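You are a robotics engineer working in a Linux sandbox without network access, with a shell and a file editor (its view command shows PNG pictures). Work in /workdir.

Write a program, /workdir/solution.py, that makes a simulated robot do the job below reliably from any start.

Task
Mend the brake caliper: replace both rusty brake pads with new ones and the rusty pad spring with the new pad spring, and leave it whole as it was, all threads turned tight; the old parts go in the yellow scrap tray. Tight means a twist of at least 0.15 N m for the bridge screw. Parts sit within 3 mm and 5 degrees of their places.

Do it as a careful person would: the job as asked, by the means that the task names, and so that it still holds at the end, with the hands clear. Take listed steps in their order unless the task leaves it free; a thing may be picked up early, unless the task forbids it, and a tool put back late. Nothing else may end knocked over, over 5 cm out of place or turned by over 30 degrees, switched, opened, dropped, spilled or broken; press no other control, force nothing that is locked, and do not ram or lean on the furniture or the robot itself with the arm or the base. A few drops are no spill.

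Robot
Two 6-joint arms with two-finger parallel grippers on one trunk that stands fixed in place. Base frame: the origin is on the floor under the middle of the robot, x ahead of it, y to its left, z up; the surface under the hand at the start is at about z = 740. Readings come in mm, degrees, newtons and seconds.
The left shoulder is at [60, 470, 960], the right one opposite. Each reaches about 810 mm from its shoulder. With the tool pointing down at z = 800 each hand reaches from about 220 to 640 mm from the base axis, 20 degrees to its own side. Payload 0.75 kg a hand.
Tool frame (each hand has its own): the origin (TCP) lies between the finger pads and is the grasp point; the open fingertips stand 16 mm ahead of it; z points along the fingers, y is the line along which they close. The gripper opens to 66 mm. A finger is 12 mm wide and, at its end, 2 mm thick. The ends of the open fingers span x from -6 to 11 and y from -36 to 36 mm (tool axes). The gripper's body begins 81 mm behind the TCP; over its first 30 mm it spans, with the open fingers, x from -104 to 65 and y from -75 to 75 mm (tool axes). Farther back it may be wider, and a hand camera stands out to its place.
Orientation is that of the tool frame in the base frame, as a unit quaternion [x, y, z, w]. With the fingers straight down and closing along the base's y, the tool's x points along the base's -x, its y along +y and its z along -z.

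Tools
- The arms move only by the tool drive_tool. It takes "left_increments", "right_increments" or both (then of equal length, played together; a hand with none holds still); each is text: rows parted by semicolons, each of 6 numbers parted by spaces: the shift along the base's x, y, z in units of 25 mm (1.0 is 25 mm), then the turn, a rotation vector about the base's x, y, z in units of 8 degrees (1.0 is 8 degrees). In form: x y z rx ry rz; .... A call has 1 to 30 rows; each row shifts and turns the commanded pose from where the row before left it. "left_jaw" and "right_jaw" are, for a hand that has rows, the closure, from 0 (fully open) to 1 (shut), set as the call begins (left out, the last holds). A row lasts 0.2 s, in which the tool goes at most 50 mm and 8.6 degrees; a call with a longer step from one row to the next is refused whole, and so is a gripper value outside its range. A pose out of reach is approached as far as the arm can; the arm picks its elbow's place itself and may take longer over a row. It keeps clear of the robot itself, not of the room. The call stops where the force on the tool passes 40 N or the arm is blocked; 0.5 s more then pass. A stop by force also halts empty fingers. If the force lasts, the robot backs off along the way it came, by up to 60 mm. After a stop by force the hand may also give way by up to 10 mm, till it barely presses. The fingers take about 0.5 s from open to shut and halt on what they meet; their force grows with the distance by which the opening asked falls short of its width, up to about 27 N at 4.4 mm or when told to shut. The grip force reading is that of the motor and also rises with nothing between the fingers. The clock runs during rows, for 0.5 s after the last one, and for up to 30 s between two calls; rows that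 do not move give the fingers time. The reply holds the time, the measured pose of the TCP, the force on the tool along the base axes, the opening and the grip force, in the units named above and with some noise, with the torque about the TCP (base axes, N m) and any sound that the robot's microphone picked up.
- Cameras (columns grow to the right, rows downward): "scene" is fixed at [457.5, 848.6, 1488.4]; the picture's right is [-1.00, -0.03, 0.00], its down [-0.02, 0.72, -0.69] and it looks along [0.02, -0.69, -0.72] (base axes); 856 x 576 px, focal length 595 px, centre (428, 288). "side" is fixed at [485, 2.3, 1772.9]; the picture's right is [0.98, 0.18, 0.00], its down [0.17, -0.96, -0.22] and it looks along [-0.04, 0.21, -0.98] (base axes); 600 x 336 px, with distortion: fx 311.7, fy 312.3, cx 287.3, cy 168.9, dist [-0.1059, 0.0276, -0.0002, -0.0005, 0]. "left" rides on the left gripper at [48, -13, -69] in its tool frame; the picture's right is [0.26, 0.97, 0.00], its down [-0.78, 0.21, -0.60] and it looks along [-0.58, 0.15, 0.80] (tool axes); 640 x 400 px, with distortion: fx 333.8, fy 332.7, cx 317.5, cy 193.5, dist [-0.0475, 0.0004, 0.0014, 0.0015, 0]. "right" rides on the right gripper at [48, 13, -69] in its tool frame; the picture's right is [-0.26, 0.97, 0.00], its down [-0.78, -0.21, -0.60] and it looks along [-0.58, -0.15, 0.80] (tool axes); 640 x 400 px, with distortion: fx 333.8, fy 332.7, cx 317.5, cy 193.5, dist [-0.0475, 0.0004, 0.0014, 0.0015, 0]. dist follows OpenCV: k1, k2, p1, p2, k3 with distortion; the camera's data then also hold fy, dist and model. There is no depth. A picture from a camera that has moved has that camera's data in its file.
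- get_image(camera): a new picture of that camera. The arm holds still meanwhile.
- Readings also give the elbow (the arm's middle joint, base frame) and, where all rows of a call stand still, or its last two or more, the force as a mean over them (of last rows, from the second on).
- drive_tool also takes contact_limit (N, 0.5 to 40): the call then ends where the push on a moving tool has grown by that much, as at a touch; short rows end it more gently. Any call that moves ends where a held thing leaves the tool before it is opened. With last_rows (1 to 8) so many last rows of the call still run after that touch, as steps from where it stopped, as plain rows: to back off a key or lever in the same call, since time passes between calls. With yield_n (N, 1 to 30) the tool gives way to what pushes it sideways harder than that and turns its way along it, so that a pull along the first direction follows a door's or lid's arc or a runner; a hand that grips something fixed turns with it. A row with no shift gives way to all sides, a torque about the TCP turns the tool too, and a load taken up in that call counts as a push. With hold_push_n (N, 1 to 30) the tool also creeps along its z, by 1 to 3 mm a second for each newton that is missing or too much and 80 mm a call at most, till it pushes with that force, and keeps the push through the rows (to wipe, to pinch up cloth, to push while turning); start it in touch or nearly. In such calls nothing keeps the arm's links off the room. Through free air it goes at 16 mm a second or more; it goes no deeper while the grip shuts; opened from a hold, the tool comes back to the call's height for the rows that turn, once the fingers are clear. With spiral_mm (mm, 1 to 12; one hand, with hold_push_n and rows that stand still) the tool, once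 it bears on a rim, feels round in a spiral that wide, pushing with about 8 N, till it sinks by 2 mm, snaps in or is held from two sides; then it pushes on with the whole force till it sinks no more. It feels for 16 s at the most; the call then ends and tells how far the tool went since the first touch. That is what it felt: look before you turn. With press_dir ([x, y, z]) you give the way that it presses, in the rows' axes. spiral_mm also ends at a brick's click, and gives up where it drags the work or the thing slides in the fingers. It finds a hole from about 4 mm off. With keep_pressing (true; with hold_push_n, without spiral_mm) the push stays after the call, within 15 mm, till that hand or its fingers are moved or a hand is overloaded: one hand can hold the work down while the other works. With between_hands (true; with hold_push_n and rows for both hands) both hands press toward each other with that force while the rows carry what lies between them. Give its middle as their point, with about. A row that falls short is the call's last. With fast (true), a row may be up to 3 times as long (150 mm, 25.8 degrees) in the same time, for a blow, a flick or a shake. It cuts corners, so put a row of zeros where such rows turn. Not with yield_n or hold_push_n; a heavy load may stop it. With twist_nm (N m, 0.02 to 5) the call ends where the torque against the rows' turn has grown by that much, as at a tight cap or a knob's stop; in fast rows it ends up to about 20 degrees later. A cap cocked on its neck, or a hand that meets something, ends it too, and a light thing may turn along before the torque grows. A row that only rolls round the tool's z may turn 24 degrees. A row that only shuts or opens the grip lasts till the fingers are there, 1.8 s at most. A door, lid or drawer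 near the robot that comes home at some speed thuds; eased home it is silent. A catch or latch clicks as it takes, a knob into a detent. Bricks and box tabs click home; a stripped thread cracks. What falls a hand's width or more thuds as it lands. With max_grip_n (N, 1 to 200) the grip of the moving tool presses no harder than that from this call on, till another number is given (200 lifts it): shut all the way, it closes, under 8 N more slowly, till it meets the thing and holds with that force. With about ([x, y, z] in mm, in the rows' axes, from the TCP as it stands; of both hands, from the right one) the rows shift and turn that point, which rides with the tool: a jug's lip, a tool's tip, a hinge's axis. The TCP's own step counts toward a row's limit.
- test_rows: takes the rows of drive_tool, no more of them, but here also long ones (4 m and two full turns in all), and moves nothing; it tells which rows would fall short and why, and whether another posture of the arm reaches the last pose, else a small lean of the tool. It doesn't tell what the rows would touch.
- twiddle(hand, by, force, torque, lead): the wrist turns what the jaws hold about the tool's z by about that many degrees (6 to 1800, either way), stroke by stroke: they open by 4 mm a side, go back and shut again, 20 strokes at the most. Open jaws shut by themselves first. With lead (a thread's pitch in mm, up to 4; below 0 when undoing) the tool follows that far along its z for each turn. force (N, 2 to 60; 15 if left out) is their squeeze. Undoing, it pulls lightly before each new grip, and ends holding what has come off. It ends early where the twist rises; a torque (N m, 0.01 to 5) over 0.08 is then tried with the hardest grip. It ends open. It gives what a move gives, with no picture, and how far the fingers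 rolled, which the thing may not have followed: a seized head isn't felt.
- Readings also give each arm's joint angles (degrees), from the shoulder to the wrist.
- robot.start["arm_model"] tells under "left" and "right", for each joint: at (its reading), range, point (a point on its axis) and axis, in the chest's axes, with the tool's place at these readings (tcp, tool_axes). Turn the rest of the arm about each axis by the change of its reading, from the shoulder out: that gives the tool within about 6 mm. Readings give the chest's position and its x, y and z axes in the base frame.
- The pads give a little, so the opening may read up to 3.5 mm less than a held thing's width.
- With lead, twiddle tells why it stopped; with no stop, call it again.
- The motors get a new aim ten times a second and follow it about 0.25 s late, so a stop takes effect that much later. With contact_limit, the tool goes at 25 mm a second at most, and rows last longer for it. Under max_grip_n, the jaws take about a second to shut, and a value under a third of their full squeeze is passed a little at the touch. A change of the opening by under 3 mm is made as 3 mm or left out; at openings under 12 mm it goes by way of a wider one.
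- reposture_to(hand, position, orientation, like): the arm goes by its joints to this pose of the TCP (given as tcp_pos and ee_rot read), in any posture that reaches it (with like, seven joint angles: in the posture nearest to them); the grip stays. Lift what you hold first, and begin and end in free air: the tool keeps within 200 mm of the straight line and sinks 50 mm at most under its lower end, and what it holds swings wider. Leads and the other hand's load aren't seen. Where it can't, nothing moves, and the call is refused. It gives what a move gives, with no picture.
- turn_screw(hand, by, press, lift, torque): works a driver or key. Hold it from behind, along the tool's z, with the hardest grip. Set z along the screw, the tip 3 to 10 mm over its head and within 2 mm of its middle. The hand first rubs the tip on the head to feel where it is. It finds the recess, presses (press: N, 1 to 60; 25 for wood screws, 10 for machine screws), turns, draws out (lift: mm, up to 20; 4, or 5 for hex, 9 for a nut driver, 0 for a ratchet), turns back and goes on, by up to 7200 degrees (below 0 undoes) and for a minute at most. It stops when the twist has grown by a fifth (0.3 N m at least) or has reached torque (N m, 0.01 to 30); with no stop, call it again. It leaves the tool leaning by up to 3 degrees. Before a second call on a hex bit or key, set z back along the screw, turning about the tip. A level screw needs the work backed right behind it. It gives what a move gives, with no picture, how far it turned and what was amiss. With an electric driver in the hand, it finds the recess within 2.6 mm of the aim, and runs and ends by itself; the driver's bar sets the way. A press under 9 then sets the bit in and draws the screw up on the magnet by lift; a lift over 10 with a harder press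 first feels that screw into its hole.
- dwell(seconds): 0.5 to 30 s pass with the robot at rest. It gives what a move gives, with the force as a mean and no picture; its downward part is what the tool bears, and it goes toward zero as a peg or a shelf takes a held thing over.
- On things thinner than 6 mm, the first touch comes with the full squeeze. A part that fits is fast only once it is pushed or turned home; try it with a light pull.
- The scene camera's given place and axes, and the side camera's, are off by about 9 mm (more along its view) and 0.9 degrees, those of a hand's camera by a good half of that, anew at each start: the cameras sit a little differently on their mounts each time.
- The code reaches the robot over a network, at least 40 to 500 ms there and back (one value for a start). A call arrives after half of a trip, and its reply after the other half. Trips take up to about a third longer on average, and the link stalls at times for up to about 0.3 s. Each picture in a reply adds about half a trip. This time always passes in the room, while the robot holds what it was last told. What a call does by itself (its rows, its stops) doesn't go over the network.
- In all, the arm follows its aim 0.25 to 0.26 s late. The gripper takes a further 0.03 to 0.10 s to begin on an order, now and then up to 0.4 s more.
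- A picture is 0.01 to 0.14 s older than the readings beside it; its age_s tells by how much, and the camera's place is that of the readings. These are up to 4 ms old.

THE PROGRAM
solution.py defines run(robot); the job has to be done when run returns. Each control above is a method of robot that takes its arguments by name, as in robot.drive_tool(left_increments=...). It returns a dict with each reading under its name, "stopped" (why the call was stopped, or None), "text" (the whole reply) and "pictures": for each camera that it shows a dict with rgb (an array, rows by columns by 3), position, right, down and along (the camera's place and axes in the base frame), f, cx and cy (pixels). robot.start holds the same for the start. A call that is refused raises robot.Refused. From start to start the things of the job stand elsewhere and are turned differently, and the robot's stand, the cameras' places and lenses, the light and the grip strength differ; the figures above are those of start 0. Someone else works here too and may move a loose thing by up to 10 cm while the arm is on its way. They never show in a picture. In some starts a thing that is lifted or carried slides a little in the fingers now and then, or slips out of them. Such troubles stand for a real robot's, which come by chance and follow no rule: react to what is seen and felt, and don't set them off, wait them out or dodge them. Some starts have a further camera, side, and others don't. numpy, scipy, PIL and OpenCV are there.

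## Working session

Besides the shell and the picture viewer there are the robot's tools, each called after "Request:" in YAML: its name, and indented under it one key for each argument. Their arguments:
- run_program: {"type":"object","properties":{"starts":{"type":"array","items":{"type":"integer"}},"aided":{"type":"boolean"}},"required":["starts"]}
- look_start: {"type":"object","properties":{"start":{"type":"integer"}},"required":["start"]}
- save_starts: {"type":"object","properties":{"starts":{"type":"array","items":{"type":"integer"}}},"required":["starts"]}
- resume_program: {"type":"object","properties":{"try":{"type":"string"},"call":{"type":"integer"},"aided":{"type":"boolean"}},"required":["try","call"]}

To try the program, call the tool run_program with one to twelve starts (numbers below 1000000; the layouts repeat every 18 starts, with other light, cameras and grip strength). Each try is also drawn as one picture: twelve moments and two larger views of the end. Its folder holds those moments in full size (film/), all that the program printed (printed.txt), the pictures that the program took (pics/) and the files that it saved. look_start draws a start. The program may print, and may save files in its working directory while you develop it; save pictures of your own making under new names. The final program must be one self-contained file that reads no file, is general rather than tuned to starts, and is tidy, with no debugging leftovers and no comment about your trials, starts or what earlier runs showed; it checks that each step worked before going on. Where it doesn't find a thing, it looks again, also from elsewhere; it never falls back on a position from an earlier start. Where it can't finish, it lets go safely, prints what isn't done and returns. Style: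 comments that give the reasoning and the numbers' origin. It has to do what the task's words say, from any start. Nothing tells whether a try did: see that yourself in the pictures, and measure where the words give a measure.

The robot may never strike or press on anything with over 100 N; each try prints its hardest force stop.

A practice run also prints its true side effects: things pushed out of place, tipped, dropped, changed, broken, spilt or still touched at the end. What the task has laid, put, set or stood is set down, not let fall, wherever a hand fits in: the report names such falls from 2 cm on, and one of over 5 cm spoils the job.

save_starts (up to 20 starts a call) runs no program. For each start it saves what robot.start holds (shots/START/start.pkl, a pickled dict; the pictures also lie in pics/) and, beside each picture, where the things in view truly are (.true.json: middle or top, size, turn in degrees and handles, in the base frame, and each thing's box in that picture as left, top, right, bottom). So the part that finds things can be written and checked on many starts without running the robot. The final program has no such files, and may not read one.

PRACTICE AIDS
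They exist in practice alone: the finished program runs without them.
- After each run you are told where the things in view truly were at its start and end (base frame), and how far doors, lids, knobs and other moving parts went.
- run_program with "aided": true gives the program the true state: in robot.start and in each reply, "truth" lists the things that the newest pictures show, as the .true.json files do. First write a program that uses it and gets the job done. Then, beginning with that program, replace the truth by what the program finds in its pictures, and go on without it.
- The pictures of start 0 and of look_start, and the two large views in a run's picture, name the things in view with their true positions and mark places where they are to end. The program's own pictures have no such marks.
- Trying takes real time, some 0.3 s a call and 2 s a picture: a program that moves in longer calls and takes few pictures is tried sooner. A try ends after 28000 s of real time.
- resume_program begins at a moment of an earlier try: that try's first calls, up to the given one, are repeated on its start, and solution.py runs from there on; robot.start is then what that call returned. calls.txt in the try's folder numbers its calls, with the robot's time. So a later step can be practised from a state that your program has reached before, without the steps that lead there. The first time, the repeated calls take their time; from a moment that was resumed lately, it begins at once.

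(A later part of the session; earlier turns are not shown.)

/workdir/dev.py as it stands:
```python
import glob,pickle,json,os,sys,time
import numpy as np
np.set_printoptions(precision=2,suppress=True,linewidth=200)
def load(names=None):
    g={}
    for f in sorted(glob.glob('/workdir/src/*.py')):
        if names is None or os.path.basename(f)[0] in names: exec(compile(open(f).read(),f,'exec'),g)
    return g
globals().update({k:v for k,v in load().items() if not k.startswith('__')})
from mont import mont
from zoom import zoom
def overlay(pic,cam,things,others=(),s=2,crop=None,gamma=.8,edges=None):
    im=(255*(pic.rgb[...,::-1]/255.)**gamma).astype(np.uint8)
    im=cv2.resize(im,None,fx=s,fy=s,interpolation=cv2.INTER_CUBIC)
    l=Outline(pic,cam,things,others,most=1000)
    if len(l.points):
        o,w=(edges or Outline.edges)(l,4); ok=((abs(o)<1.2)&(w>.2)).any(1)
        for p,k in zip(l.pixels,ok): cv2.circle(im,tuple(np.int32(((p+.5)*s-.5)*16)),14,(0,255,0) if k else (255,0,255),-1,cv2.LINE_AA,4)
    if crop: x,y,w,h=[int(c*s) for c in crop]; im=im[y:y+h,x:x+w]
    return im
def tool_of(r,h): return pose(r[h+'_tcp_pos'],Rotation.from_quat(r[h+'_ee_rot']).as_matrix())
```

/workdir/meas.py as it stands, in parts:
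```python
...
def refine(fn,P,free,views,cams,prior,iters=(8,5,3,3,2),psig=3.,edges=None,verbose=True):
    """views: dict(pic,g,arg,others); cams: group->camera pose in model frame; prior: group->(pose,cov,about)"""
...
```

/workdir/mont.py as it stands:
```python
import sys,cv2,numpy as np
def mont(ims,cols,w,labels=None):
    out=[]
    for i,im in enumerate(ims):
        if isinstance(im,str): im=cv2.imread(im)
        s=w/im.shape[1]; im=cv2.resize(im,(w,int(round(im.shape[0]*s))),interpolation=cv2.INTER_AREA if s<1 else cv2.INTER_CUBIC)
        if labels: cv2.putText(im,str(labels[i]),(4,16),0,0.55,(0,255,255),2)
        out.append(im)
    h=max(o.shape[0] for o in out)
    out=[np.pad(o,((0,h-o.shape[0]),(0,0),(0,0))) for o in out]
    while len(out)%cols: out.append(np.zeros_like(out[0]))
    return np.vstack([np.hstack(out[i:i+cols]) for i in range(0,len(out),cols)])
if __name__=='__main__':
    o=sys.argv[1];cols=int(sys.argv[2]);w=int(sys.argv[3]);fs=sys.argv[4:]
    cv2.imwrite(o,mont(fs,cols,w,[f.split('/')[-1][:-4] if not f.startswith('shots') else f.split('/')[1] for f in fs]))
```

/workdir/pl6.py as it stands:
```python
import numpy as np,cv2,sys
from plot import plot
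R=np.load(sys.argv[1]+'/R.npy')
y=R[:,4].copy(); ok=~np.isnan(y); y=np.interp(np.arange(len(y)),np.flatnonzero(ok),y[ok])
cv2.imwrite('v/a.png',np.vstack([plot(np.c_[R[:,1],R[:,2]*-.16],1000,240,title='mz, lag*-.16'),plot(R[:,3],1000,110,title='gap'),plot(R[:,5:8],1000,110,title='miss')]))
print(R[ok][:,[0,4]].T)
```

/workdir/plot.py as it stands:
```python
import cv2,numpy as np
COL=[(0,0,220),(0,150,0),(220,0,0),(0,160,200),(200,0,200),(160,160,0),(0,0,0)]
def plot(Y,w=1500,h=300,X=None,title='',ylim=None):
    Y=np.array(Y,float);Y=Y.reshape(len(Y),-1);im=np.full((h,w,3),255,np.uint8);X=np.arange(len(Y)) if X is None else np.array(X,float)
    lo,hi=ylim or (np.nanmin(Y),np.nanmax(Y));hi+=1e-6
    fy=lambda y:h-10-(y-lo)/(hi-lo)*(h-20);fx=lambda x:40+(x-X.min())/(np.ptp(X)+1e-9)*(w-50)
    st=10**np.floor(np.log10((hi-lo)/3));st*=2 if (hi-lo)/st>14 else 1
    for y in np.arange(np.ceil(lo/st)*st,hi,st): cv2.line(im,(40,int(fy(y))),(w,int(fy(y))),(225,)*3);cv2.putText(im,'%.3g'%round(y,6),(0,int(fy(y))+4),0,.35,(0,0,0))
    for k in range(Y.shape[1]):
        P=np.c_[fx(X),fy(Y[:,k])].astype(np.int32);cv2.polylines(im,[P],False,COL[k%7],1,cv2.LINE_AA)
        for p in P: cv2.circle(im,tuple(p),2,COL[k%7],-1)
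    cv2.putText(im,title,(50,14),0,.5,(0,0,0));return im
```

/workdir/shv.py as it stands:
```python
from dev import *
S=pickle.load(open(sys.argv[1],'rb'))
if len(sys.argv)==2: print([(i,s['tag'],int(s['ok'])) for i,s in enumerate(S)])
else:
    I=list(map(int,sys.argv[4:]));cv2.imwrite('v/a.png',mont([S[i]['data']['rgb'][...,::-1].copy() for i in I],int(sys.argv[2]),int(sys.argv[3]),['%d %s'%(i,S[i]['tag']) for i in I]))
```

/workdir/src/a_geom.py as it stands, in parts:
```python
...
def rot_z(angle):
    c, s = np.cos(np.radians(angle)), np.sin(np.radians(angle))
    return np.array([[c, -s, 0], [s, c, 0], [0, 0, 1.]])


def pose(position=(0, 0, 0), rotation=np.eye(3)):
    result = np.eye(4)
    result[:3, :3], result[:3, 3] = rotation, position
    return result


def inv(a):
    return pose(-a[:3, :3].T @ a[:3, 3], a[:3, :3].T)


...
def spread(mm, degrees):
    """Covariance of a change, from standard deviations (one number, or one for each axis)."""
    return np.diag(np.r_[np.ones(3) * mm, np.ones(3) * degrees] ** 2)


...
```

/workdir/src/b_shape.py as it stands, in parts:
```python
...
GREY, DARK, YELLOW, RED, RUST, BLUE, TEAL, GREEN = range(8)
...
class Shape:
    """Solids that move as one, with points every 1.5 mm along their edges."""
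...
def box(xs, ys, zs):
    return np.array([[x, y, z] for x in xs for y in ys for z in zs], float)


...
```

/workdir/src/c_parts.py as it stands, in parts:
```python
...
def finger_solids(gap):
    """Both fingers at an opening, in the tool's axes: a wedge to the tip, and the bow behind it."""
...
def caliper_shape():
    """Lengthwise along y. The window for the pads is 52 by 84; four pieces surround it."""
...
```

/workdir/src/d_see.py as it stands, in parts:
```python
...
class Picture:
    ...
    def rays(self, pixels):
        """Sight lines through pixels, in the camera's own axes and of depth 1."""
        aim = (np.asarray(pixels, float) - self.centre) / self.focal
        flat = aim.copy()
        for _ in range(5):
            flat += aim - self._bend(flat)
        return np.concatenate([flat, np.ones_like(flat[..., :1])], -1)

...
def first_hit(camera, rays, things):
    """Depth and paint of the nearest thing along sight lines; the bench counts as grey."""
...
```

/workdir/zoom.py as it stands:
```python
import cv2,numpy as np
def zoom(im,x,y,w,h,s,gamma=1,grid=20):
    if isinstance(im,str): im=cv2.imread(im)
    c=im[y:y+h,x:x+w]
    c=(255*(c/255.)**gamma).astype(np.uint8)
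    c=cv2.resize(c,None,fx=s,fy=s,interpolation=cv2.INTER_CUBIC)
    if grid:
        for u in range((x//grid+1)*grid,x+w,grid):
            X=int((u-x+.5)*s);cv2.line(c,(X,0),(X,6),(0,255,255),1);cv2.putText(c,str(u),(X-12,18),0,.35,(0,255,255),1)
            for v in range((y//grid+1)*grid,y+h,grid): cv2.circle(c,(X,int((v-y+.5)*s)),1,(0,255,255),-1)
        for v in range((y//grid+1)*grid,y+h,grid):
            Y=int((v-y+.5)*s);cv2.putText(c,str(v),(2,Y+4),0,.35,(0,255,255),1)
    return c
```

Request:
resume_program:
  try: "017_start4"
  call: 530
  aided: true

```text
start 4: the program ran to its end; ended at 1962 s after 482 calls; force stops 0; side effects: none; picture: runs/020_start4/film.png
truly, at the start (base frame, mm): new brake pad middle [498.0, -210.0, 776.0], turned -90.0 degrees; new brake pad middle [552.0, -210.0, 776.0], turned -90.0 degrees; new pad spring middle [430.0, -100.0, 746.0], turned 155.0 degrees; pad bridge middle [475.0, 50.0, 844.0], turned -90.0 degrees; bridge screw middle [475.0, 106.0, 843.0], turned -90.0 degrees; bridge screw middle [475.0, -6.0, 843.0], turned -90.0 degrees; rusty brake pad middle [456.0, 50.0, 816.0], turned -90.0 degrees; rusty brake pad middle [494.0, 50.0, 816.0], turned 90.0 degrees; rusty pad spring middle [475.0, 50.0, 836.0], turned -90.0 degrees; scrap top [485.0, 330.0, 744.0], turned -88.0 degrees; green t-handle hex key middle [320.0, -264.0, 800.0], turned -180.0 degrees; yellow scrap tray middle [485.0, 330.0, 760.0], turned -88.0 degrees
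truly, at the end (base frame, mm): new brake pad middle [498.0, -210.0, 776.0], turned -90.0 degrees; new brake pad middle [552.0, -210.0, 776.0], turned -90.0 degrees; new pad spring middle [430.0, -100.0, 746.0], turned 155.0 degrees; pad bridge middle [475.0, 50.0, 844.0], turned -90.0 degrees; bridge screw middle [475.0, 106.0, 844.0], turned -32.0 degrees; rusty brake pad middle [456.0, 50.0, 816.0], turned -90.0 degrees; rusty brake pad middle [493.0, 50.0, 816.0], turned 90.0 degrees; rusty pad spring middle [475.0, 51.0, 836.0], turned -90.0 degrees; scrap top [485.0, 330.0, 744.0], turned -88.0 degrees; yellow scrap tray middle [485.0, 330.0, 760.0], turned -88.0 degrees; caliper leaflet middle [756.0, 80.0, 873.0], turned -87.0 degrees; green t-handle hex key middle [320.0, -264.0, 800.0], turned -180.0 degrees
fingers True [-3.79  0.64 -7.21 -0.47 -0.37 -0.13]
fingers True [ 6.69  4.84 -4.46 -0.15 -0.25  0.1 ]
look True [ 0.69 -0.13 -0.04 -0.01 -0.3  -0.23]
2 -82.0 10.5 [-1.3 -1.4  0.6  0.1  0.3 -1.6]
7.5 -83.0 0.0 [ -7.3 -10.1   1.3  -0.8   0.1  -8.9]
20 -82.0 0.0 [-3.8 -5.6 -2.9  0.7  0.4 -0.2]
20 -83.0 0.0 [ -6.2 -10.7  -1.9   0.3   0.3  -1.2]
```

```bash
cd /workdir; python3 pl6.py runs/020_start4
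```

```text
[[ 50.5  40.5  30.5  20.5  10.5   0.5  -9.5 -19.5 -29.5 -39.5 -49.5 -59.5
  -69.5  50.5  40.5  30.5  20.5  10.5   0.5  -9.5  -0.5   9.5  19.5  29.5
   39.5  49.5  59.5  69.5  79.5  89.5  99.5]
 [-74.  -77.  -79.  -79.  -79.  -79.  -78.  -80.  -82.  -82.  -82.  -82.
  -81.  -82.  -83.  -84.  -85.  -85.  -85.  -84.  -80.  -75.  -71.  -68.
  -65.  -65.  -65.  -63.  -53.  -42.  -32. ]]
```

View /workdir/v/a.png

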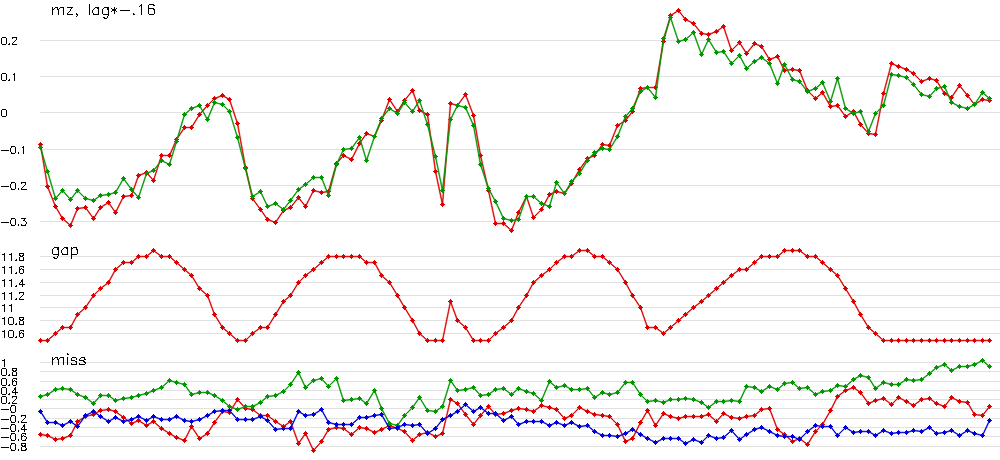

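```bash
cd /workdir; cat > layouts.py <<'EOF'
import json,glob,pickle
def things(s):
    out={}
    for f in glob.glob('/workdir/shots/%d/pics/*.true.json'%s):
        for t in json.load(open(f))['things']:
            out[(t['name'],tuple(t.get('centre',t.get('top'))))]=t
    return list(out.values())
def one(s,name):
    r=[t for t in things(s) if t['name']==name]; return r[0] if r else None
if __name__=='__main__':
    for s in range(18):
        f=lambda n:(lambda t:t and (*map(int,t['centre'][:2]),int(t['yaw'])))(one(s,n))
        st=pickle.load(open('shots/%d/start.pkl'%s,'rb'))
        print(s,f('pad bridge'),'spring',f('new pad spring'),'leaf',f('caliper leaflet'),'tray',f('yellow scrap tray'),'L',[round(x) for x in st['left_tcp_pos']],'R',[round(x) for x in st['right_tcp_pos']],'side' in st['pictures'], [round(x) for x in st['pictures']['scene']['position']])
EOF
python3 layouts.py; python3 -c "
from layouts import *
print(set(t['name'] for s in range(18) for t in things(s))); print(one(4,'caliper leaflet'))"; python3 shv.py s015.pkl; cat meas.py
```

```text
0 (475, 150, -90) spring (417, -27, 41) leaf None tray (485, 430, -88) L [389, 394, 1100] R [289, -9, 1056] True [458, 849, 1488]
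1 (475, -150, -90) spring (593, -133, -68) leaf None tray (485, 130, -88) L [286, 34, 1062] R [378, -231, 1038] True [291, 1095, 1974]
2 (475, 50, -90) spring (699, -262, -103) leaf None tray (485, 330, -88) L [298, 191, 1085] R [350, -686, 989] True [221, -741, 1739]
3 (475, 50, -90) spring (322, 9, 88) leaf (719, 161, -95) tray (485, 330, -88) L [436, 341, 1061] R [348, -53, 996] True [170, 769, 1370]
4 (475, 50, -90) spring (430, -100, 155) leaf None tray (485, 330, -88) L [316, 158, 1071] R [340, -94, 1025] True [-57, 960, 1588]
5 (475, -50, -90) spring (435, -272, 76) leaf None tray (485, 230, -88) L [275, 88, 1074] R [266, -111, 1083] True [24, -891, 1611]
6 (475, 50, -90) spring (417, -237, 118) leaf (699, 202, -87) tray (485, 330, -88) L [375, 182, 997] R [332, -117, 997] True [695, -613, 1343]
7 (475, 50, -90) spring (375, 91, 59) leaf (729, -30, -96) tray (485, 330, -88) L [347, 233, 1041] R [345, -69, 995] True [753, -488, 1447]
8 (475, 50, -90) spring (415, -166, 22) leaf (743, 10, -93) tray (485, 330, -88) L [358, 216, 1053] R [344, -74, 996] True [248, 781, 1386]
9 (525, -100, -90) spring (412, -190, 88) leaf None tray (535, 180, -88) L [347, 64, 996] R [337, -247, 1089] True [-64, -952, 2131]
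10 (475, 50, -90) spring (374, -112, -60) leaf None tray (485, 330, -88) L [310, 171, 1078] R [338, -99, 996] True [177, 736, 1404]
11 (475, -50, -90) spring (348, -5, 63) leaf None tray (485, 230, -88) L [318, 154, 1022] R [325, -138, 1045] True [119, 969, 1546]
12 (475, -50, -90) spring (389, -192, 111) leaf None tray (485, 230, -88) L [320, 150, 1039] R [317, -154, 1037] True [415, -649, 1507]
13 (475, -50, -90) spring (368, -48, -74) leaf (713, 114, -86) tray (485, 230, -88) L [338, 101, 1031] R [309, -170, 1110] True [59, -893, 1646]
14 (525, -100, -90) spring (347, -152, -110) leaf None tray (535, 180, -88) L [279, 72, 1072] R [412, -290, 1062] True [355, 974, 1520]
15 (525, 100, -90) spring (456, -286, 57) leaf None tray None L [306, 177, 1087] R [336, -107, 996] True [223, 812, 1374]
16 (475, -50, -90) spring (605, -332, -88) leaf None tray (485, 230, -88) L [278, 80, 1052] R [311, -168, 1053] True [243, 660, 1423]
17 (475, 50, -90) spring (707, -195, 125) leaf None tray (485, 330, -88) L [294, 198, 1121] R [281, -63, 1070] True [203, -389, 1660]
{'new pad spring', 'pad bridge', 'rusty brake pad', 'scrap', 'yellow scrap tray', 'caliper leaflet', 'green t-handle hex key', 'rusty pad spring', 'bridge screw', 'new brake pad'}
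None
[(0, 'spring in', 1), (1, 'spring in', 1), (2, 'spring in', 1), (3, 'spring in', 1), (4, 'spring gripped', 1), (5, 'spring up', 1), (6, 'spring held', 1), (7, 'old spring', 1), (8, 'old spring', 1), (9, 'old spring', 1), (10, 'old spring', 1), (11, 'pads in', 1), (12, 'pads in', 1), (13, 'pads in', 1), (14, 'pads in', 1), (15, 'pads in', 1), (16, 'pad gripped', 1), (17, 'pad half', 1), (18, 'pad up', 1), (19, 'pad stands', 1), (20, 'pad gripped', 1), (21, 'pad half', 1)]
from dev import *
def sdist(pts_cam,flat):
    q=pts_cam[:,:2]/np.maximum(pts_cam[:,2:],5)
    h=q[cv2.convexHull(q.astype(np.float32),returnPoints=False).ravel()]
    e=np.roll(h,-1,0)-h;k=norm(e,axis=1)>1e-7;h=h[k];e=e[k];n=unit(e[:,::-1]*(1,-1))
    if (n[0]@(h.mean(0)-h[0]))>0: n=-n
    return ((flat[:,None]-h)*n).sum(2).max(1)
def shape_of(m): return Shape([Solid(*x) for x in m])
def refine(fn,P,free,views,cams,prior,iters=(8,5,3,3,2),psig=3.,edges=None,verbose=True):
    """views: dict(pic,g,arg,others); cams: group->camera pose in model frame; prior: group->(pose,cov,about)"""
    P=dict(P);P0=dict(P);gs=list(cams);nf=len(free)
    for reach in iters:
        H=np.zeros((nf+6*len(gs),)*2);b=np.zeros(len(H));res=[]
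        cache={}
        for v in views:
            key=repr(v['arg']);pic=v['pic'];cam=cams[v['g']]
            if key not in cache:
                m=fn(P,v['arg']);cache[key]=(m,shape_of(m),[fn({**P,k:P[k]+.02},v['arg']) for k in free])
            m,sh,ms=cache[key]
            l=Outline(pic,cam,[(sh,np.eye(4))],v['others'](cam) if 'others' in v else (),most=700)
            if len(l.points)<5: continue
            o,w=(edges or Outline.edges)(l,reach);w=w*np.exp(-.5*(o/reach)**2);j=w.argmax(1);i=np.arange(len(j));ok=w[i,j]>.2
            flat=pic.rays(l.pixels+o[i,j][:,None]*l.normals)[ok,:2];f0=pic.rays(l.pixels)[ok,:2];inn=l.inner[ok]
            if ok.sum()<5: continue
            V=inv(cam)
            D=np.array([abs(sdist(carry(V,x[0]),f0))+(inn!=x[1])+(len(x)>2 and x[2]==0) for x in m]);own=D.argmin(0)
            def R(mm,c):
                r=np.zeros(len(own));V=inv(c)
                for s in set(own): r[own==s]=sdist(carry(V,mm[s][0]),flat[own==s])
                return r*pic.focal[0]
            r=R(m,cam);ab=prior[v['g']][2]
            J=np.array([(R(x,cam)-r)/.02 for x in ms]+[(R(m,motion(.01*e,ab)@cam)-r)/.01 for e in np.eye(6)]).T
            W=1/(1+(r/(.25*reach))**2)**2/(8*.3)*l.trust[ok];idx=np.r_[np.arange(nf),nf+6*gs.index(v['g'])+np.arange(6)]
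            H[np.ix_(idx,idx)]+=J.T@(W[:,None]*J);b[idx]-=J.T@(W*r);res.append(r);v['res']=(ok.mean(),np.median(abs(r)),ok.sum())
        for k,g in enumerate(gs):
            s=slice(nf+6*k,nf+6*k+6);S=np.linalg.inv(prior[g][1]);H[s,s]+=S;b[s]-=S@change_between(prior[g][0],cams[g],prior[g][2])
        for k,n in enumerate(free): H[k,k]+=1/psig**2;b[k]-=(P[n]-P0[n])/psig**2
        C=np.linalg.inv(H);d=C@b
        for k,n in enumerate(free): P[n]+=d[k]
        for k,g in enumerate(gs): cams[g]=motion(d[nf+6*k:nf+6*k+6],prior[g][2])@cams[g]
        if verbose: print('reach',reach,'n',sum(map(len,res)),'med',np.median(abs(np.concatenate(res))).round(3))
    if verbose: print(' '.join(f'{n}={P[n]:.2f}({C[k,k]**.5:.2f})' for k,n in enumerate(free)))
    return P
```

```bash
cd /workdir; python3 - <<'EOF'
from dev import *
ims=[pickle.load(open('shots/%d/start.pkl'%s,'rb'))['pictures']['scene']['rgb'][...,::-1].copy() for s in (1,2,7,9,15,17)]
cv2.imwrite('v/a.png',mont(ims,3,600,[1,2,7,9,15,17]))
S=pickle.load(open('s015.pkl','rb'))
cv2.imwrite('v/b.png',mont([S[i]['data']['rgb'][...,::-1].copy() for i in (0,4,6,7,8,9)],3,560,[0,4,6,7,8,9]))
EOF
```

```text
(no output)
```

View /workdir/v/a.png

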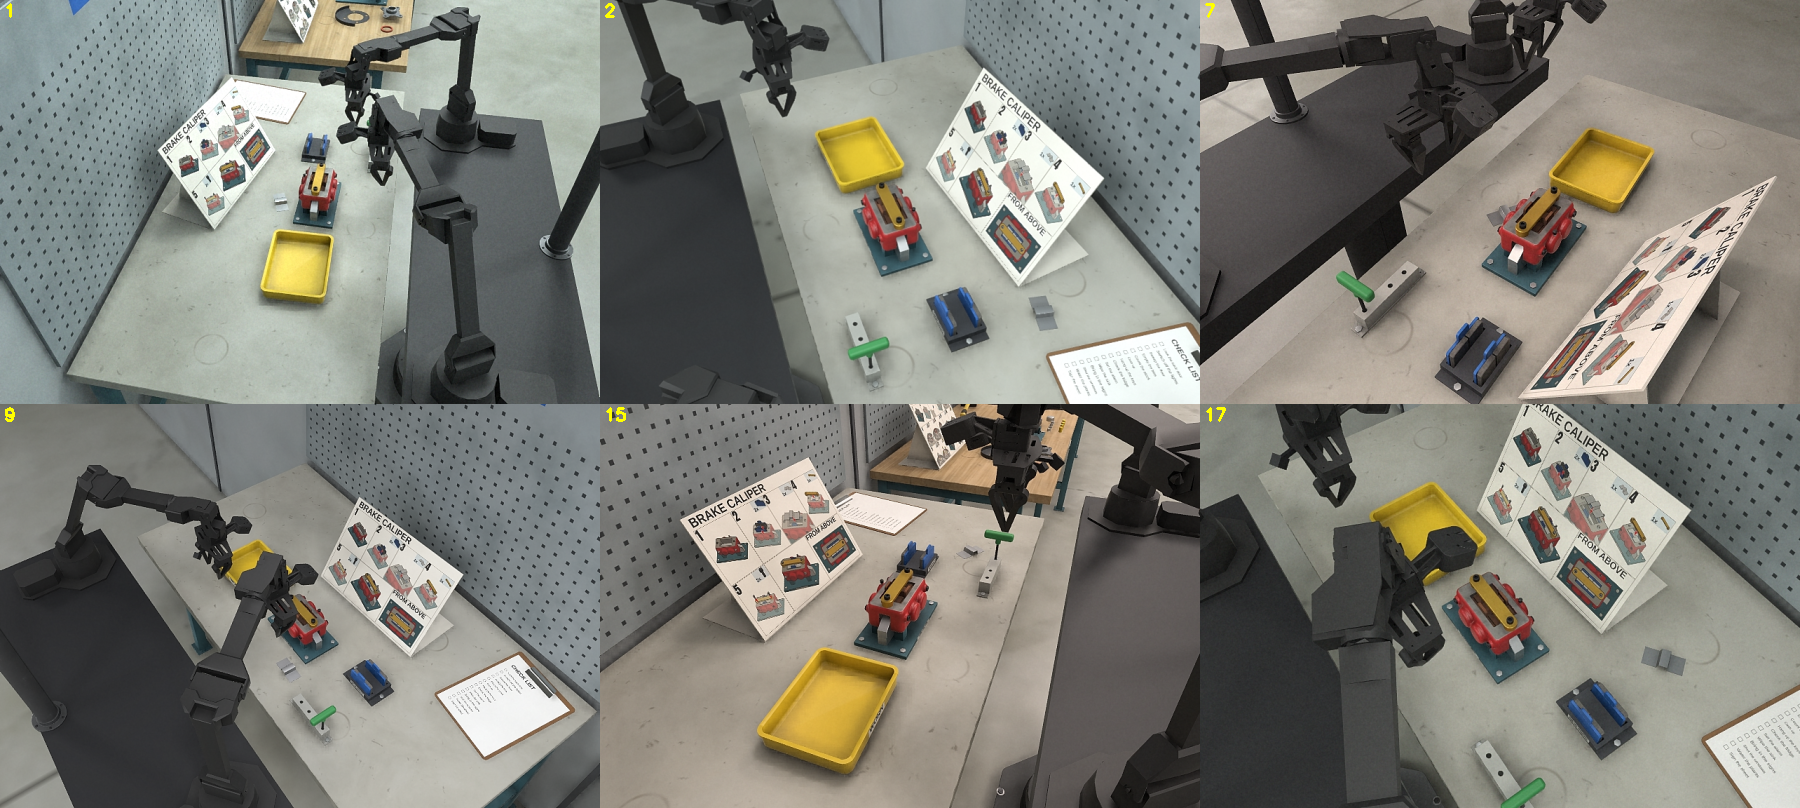

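View /workdir/v/b.png

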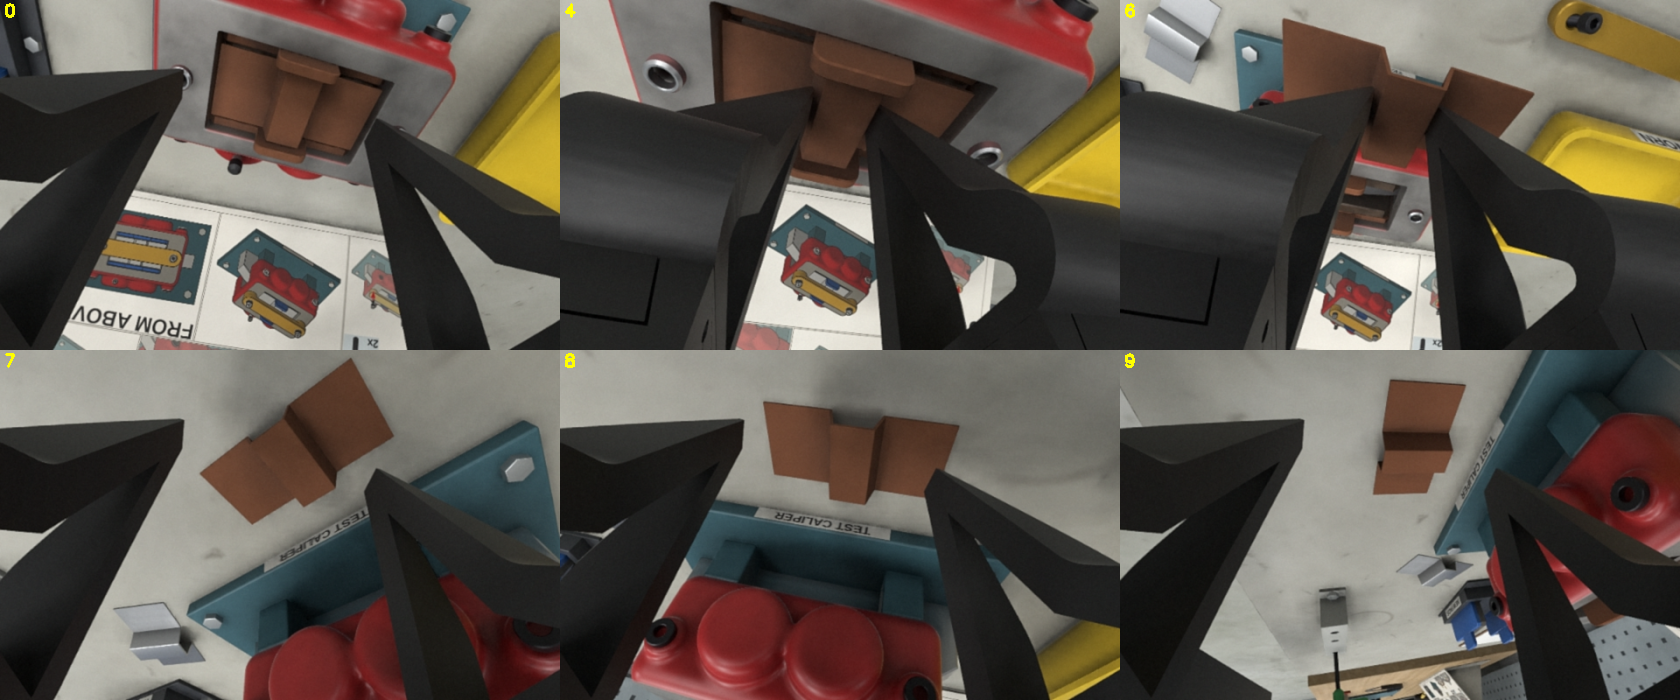

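```bash
cd /workdir; cat > m_spring.py <<'EOF'
from meas import *
S=pickle.load(open('s015.pkl','rb'))
t=[x for x in (S[8]['truth']['things'] if isinstance(S[8]['truth'],dict) else S[8]['truth']) if x['name']=='rusty pad spring'][0]; print(t)
place=pose((*t['centre'][:2],740),rot_z(t['yaw']+90))
def fn(P,arg):
    out=[]
    w=P['w']
    for s in (1,-1):
        out.append((np.vstack([box((-w,w),[s*P['L']],(P['zo'],P['zo']+.8)),box((-w,w),[s*P['b']],(P['zi'],P['zi']+.8))]),RUST))
        out.append((np.vstack([box((-w,w),(s*P['b'],s*(P['b']-.8)),[P['zi']]),box((-w,w),(s*P['t'],s*(P['t']-.8)),[P['h']])]),RUST))
    out.append((box((-w,w),(-P['t'],P['t']),(P['h']-.8,P['h'])),RUST))
    return out
views=[];cams={};prior={}
for i in (7,8,9,10):
    s=S[i];c=inv(place)@s['cam'];cams[i]=c;prior[i]=(c,spread(2,(.4,.4,2)),np.zeros(3))
    views.append(dict(pic=Picture(s['data']),g=i,arg=0,others=(lambda cam,s=s:[(Shape(finger_solids(s['gap'])),cam@inv(s['cam'])@s['tool'])])))
P=refine(fn,dict(w=19,L=40,zo=0,zi=0,b=10.5,t=8.5,h=13),['w','zi','b','t','h'],views,cams,prior,iters=(10,8,5,3,3,2))
# stand and bench edge
for st,px in ((0,[(548,135),(657,560)]),):
    p=Picture(pickle.load(open('shots/%d/start.pkl'%st,'rb'))['pictures']['scene'])
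def back(p,px,z):
    r=p.rays(np.array(px,float))@p.given[:3,:3].T;o=p.given[:3,3];return o+r*((z-o[2])/r[:,2:])
for z in (840,860,880,900):
    out=[]
    for st,px in ((15,[(1655-1200+600-600,0)]),): pass
    p=Picture(pickle.load(open('shots/0/start.pkl','rb'))['pictures']['scene']); a=back(p,[(566,145),(668,570)],z)
    p=Picture(pickle.load(open('shots/7/start.pkl','rb'))['pictures']['scene']); b=back(p,[(0,432),(497,82)],z)
    p=Picture(pickle.load(open('shots/9/start.pkl','rb'))['pictures']['scene']); c=back(p,[(143,212),(455,570)],z)
    print(z,a[:,:2].ravel(),b[:,:2].ravel(),c[:,:2].ravel())
p=Picture(pickle.load(open('shots/1/start.pkl','rb'))['pictures']['scene']);print(back(p,[(97,523),(535,575),(578,130),(322,108)],740))
p=Picture(pickle.load(open('shots/0/start.pkl','rb'))['pictures']['scene']);print(back(p,[(610,570),(232,98)],740))
EOF
python3 m_spring.py
```

```text
{'name': 'rusty pad spring', 'centre': [368.0, 64.0, 746.0], 'size': [80.0, 38.0, 13.0], 'yaw': -90.0, 'tilt': 0, 'foot_top_z': [740.0, 753.0]}
reach 10 n 449 med 5.115
reach 8 n 449 med 1.982
reach 5 n 405 med 0.451
reach 3 n 389 med 0.145
reach 3 n 402 med 0.113
reach 2 n 378 med 0.09
w=18.90(0.13) zi=0.14(0.41) b=10.67(0.89) t=8.07(1.05) h=12.53(0.32)
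840 [ 211.91 -174.42  213.81  624.29] [ 143.8  -431.25  182.26  581.82] [ 146.24  461.33  237.21 -605.91]
860 [ 219.49 -142.86  221.33  631.2 ] [ 163.87 -433.13  201.06  546.58] [ 142.98  439.42  232.54 -611.28]
880 [ 227.06 -111.31  228.84  638.12] [ 183.94 -435.02  219.86  511.33] [ 139.72  417.51  227.87 -616.65]
900 [234.64 -79.75 236.36 645.04] [ 204.01 -436.9   238.67  476.09] [ 136.46  395.61  223.2  -622.02]
[[ 971.68  513.86  740.  ]
 [ 225.17  474.62  740.  ]
 [ 212.12 -858.21  740.  ]
 [ 953.28 -843.24  740.  ]]
[[ 245.77  591.49  740.  ]
 [ 988.08 -525.72  740.  ]]
```

```bash
cd /workdir; cat > m_steel.py <<'EOF'
from dev import *
ims=[];lab=[];ft=[]
for s in range(18):
    st=pickle.load(open('shots/%d/start.pkl'%s,'rb'))
    for f in sorted(glob.glob('shots/%d/pics/*.true.json'%s)):
        cam=f.split('_')[-1].split('.')[0]
        t=[x for x in json.load(open(f))['things'] if x['name']=='new pad spring' and 'box' in x]
        if not t or cam=='side': continue
        l,tp,r,b=t[0]['box'];c=np.array([l+r,tp+b])/2;h=max(r-l,b-tp)*.8
        rgb=st['pictures'][cam]['rgb'];M=np.array([[60/h,0,60-c[0]*60/h],[0,60/h,60-c[1]*60/h]])
        im=cv2.warpAffine(rgb,M,(120,120),flags=cv2.INTER_LINEAR)
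        g=np.log(cv2.GaussianBlur(im.astype(np.float32),(0,0),1.2)+10);ring=np.ones((120,120),bool);ring[12:-12,12:-12]=0
        g-=np.median(g[ring],axis=0);F=np.dstack([g.mean(2),g[...,0]-g[...,1],g[...,2]-g[...,:2].mean(2)])
        ims.append(np.vstack([im[...,::-1],cv2.applyColorMap(np.clip(128+F[...,2]*640,0,255).astype(np.uint8),cv2.COLORMAP_TURBO)]));lab.append('%d%s'%(s,cam[0]))
cv2.imwrite('v/a.png',mont(ims,14,110,lab));print(len(ims))
EOF
python3 m_steel.py
```

```text
45
```

View /workdir/v/a.png

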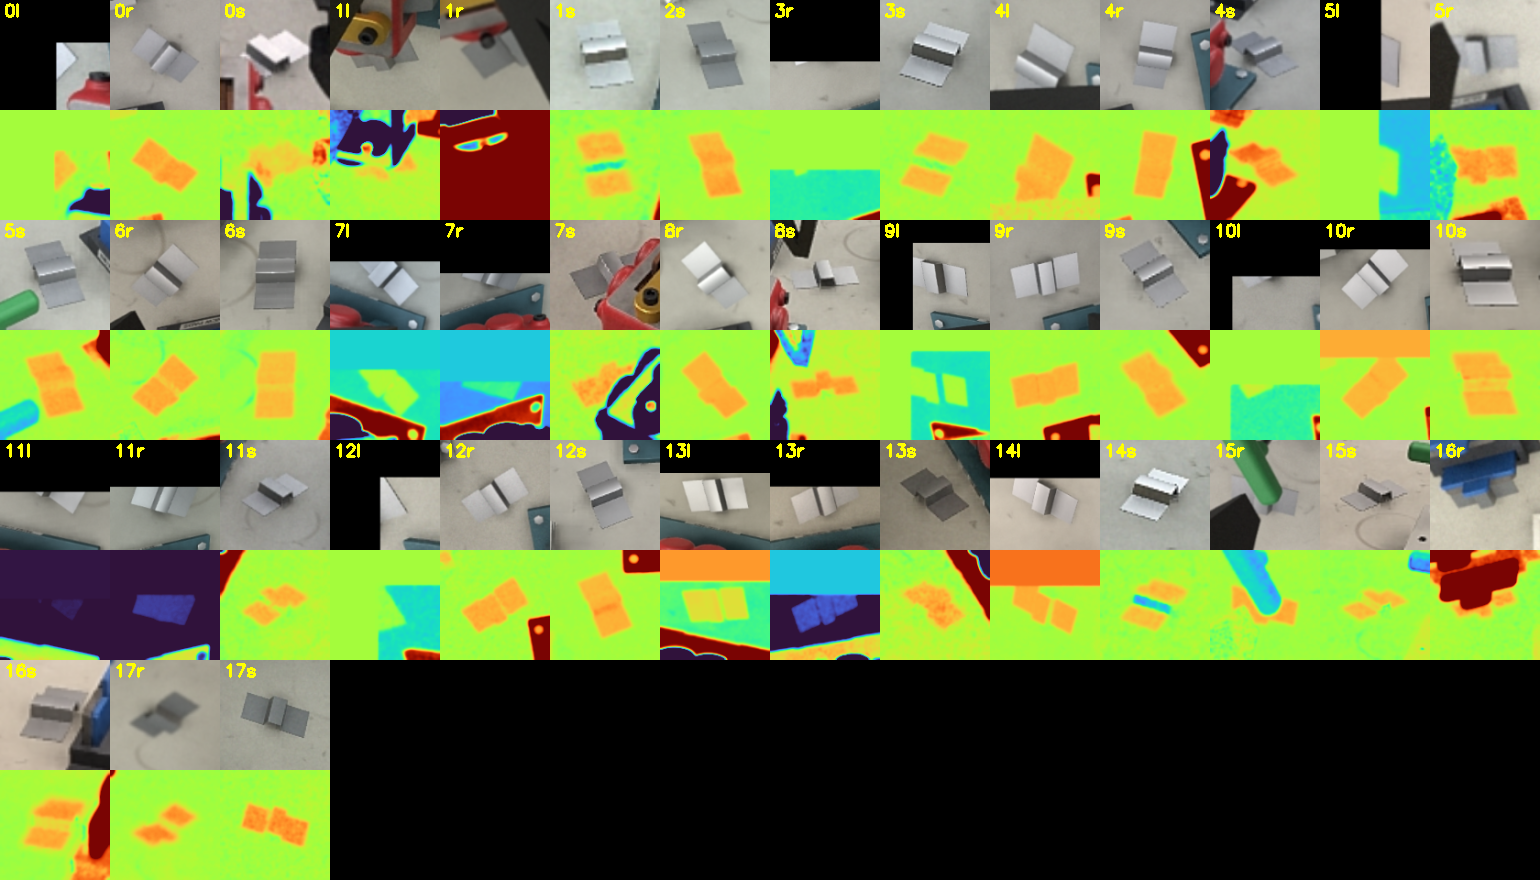

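```bash
cd /workdir; python3 - <<'EOF'
from dev import *
S=pickle.load(open('s015.pkl','rb'))+pickle.load(open('runs/017_start4/shots.pkl','rb'))
C=caliper_shape()
for s in S[::2]:
    p=Picture(s['data']);g=np.stack(np.meshgrid(np.arange(4,640,8),np.arange(4,400,8)),-1).reshape(-1,2)
    r=p.rays(g);d,_=first_hit(s['cam'],r,[(C,s['cal']),(Shape(finger_solids(s['gap'])),s['tool'])])
    w=r@s['cam'][:3,:3].T;o=s['cam'][:3,3];P=o+w*((740-o[2])/np.minimum(w[:,2:],-1e-3))
    rgb=p.rgb[g[:,1],g[:,0]];L=np.log(rgb+10)
    k=np.isinf(d)&(P[:,0]>260)&(P[:,0]<620)&(np.ptp(L,axis=1)<.33)&(rgb.mean(1)>90)
    dk=np.isfinite(d)&(_==GREY)&(np.ptp(L,axis=1)<.33)&(rgb.mean(1)>70)
    f=lambda k:(int(k.sum()),np.median(np.c_[L.mean(1),L[:,0]-L[:,1],L[:,2]-L[:,:2].mean(1)][k],axis=0).round(3).tolist()) if k.sum() else 0
    print(s['tag'],f(k),f(dk))
EOF
```

```text
spring in (429, [5.129000186920166, 0.010999999940395355, -0.06599999964237213]) (355, [4.801000118255615, 0.01600000075995922, -0.03400000184774399])
spring in (768, [5.089000225067139, 0.006000000052154064, -0.05999999865889549]) (277, [4.796000003814697, 0.01600000075995922, -0.03500000014901161])
spring gripped (146, [5.270999908447266, 0.009999999776482582, -0.06700000166893005]) (488, [4.591000080108643, 0.012000000104308128, -0.03400000184774399])
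spring held (806, [5.10699987411499, 0.008999999612569809, -0.06599999964237213]) (64, [4.874000072479248, 0.014999999664723873, -0.035999998450279236])
old spring (1258, [4.86899995803833, 0.00800000037997961, -0.06499999761581421]) (20, [4.730999946594238, -0.006000000052154064, -0.010999999940395355])
old spring (1145, [5.119999885559082, 0.006000000052154064, -0.054999999701976776]) (28, [5.122000217437744, 0.17299999296665192, -0.10400000214576721])
pads in (423, [5.116000175476074, 0.010999999940395355, -0.06599999964237213]) (426, [4.7789998054504395, 0.014000000432133675, -0.03200000151991844])
pads in (653, [5.14300012588501, 0.006000000052154064, -0.061000000685453415]) (352, [4.85699987411499, 0.014000000432133675, -0.03200000151991844])
pad gripped (484, [5.241000175476074, 0.004999999888241291, -0.054999999701976776]) (343, [4.798999786376953, 0.00800000037997961, -0.028999999165534973])
pad up (532, [5.135000228881836, 0.006000000052154064, -0.0560000017285347]) (99, [4.948999881744385, 0.017000000923871994, -0.03400000184774399])
pad gripped (431, [5.146999835968018, 0.006000000052154064, -0.057999998331069946]) (256, [5.171999931335449, 0.00800000037997961, -0.017000000923871994])
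open (417, [5.116000175476074, 0.010999999940395355, -0.0689999982714653]) (360, [4.796999931335449, 0.014999999664723873, -0.032999999821186066])
open (799, [5.206999778747559, 0.006000000052154064, -0.05999999865889549]) (272, [4.853000164031982, 0.017000000923871994, -0.035999998450279236])
bridge on (573, [5.164000034332275, 0.006000000052154064, -0.0560000017285347]) (147, [4.925000190734863, 0.017000000923871994, -0.03400000184774399])
bridge on (587, [5.276000022888184, 0.004999999888241291, -0.0560000017285347]) (152, [4.997000217437744, 0.017000000923871994, -0.03200000151991844])
bridge on (579, [5.203000068664551, 0.004999999888241291, -0.0560000017285347]) (150, [4.88100004196167, 0.017000000923871994, -0.03099999949336052])
bridge on (574, [5.118000030517578, 0.006000000052154064, -0.0560000017285347]) (117, [5.005000114440918, 0.017000000923871994, -0.03099999949336052])
loose (400, [5.109000205993652, 0.009999999776482582, -0.06700000166893005]) (193, [4.776000022888184, 0.02500000037252903, -0.04500000178813934])
```

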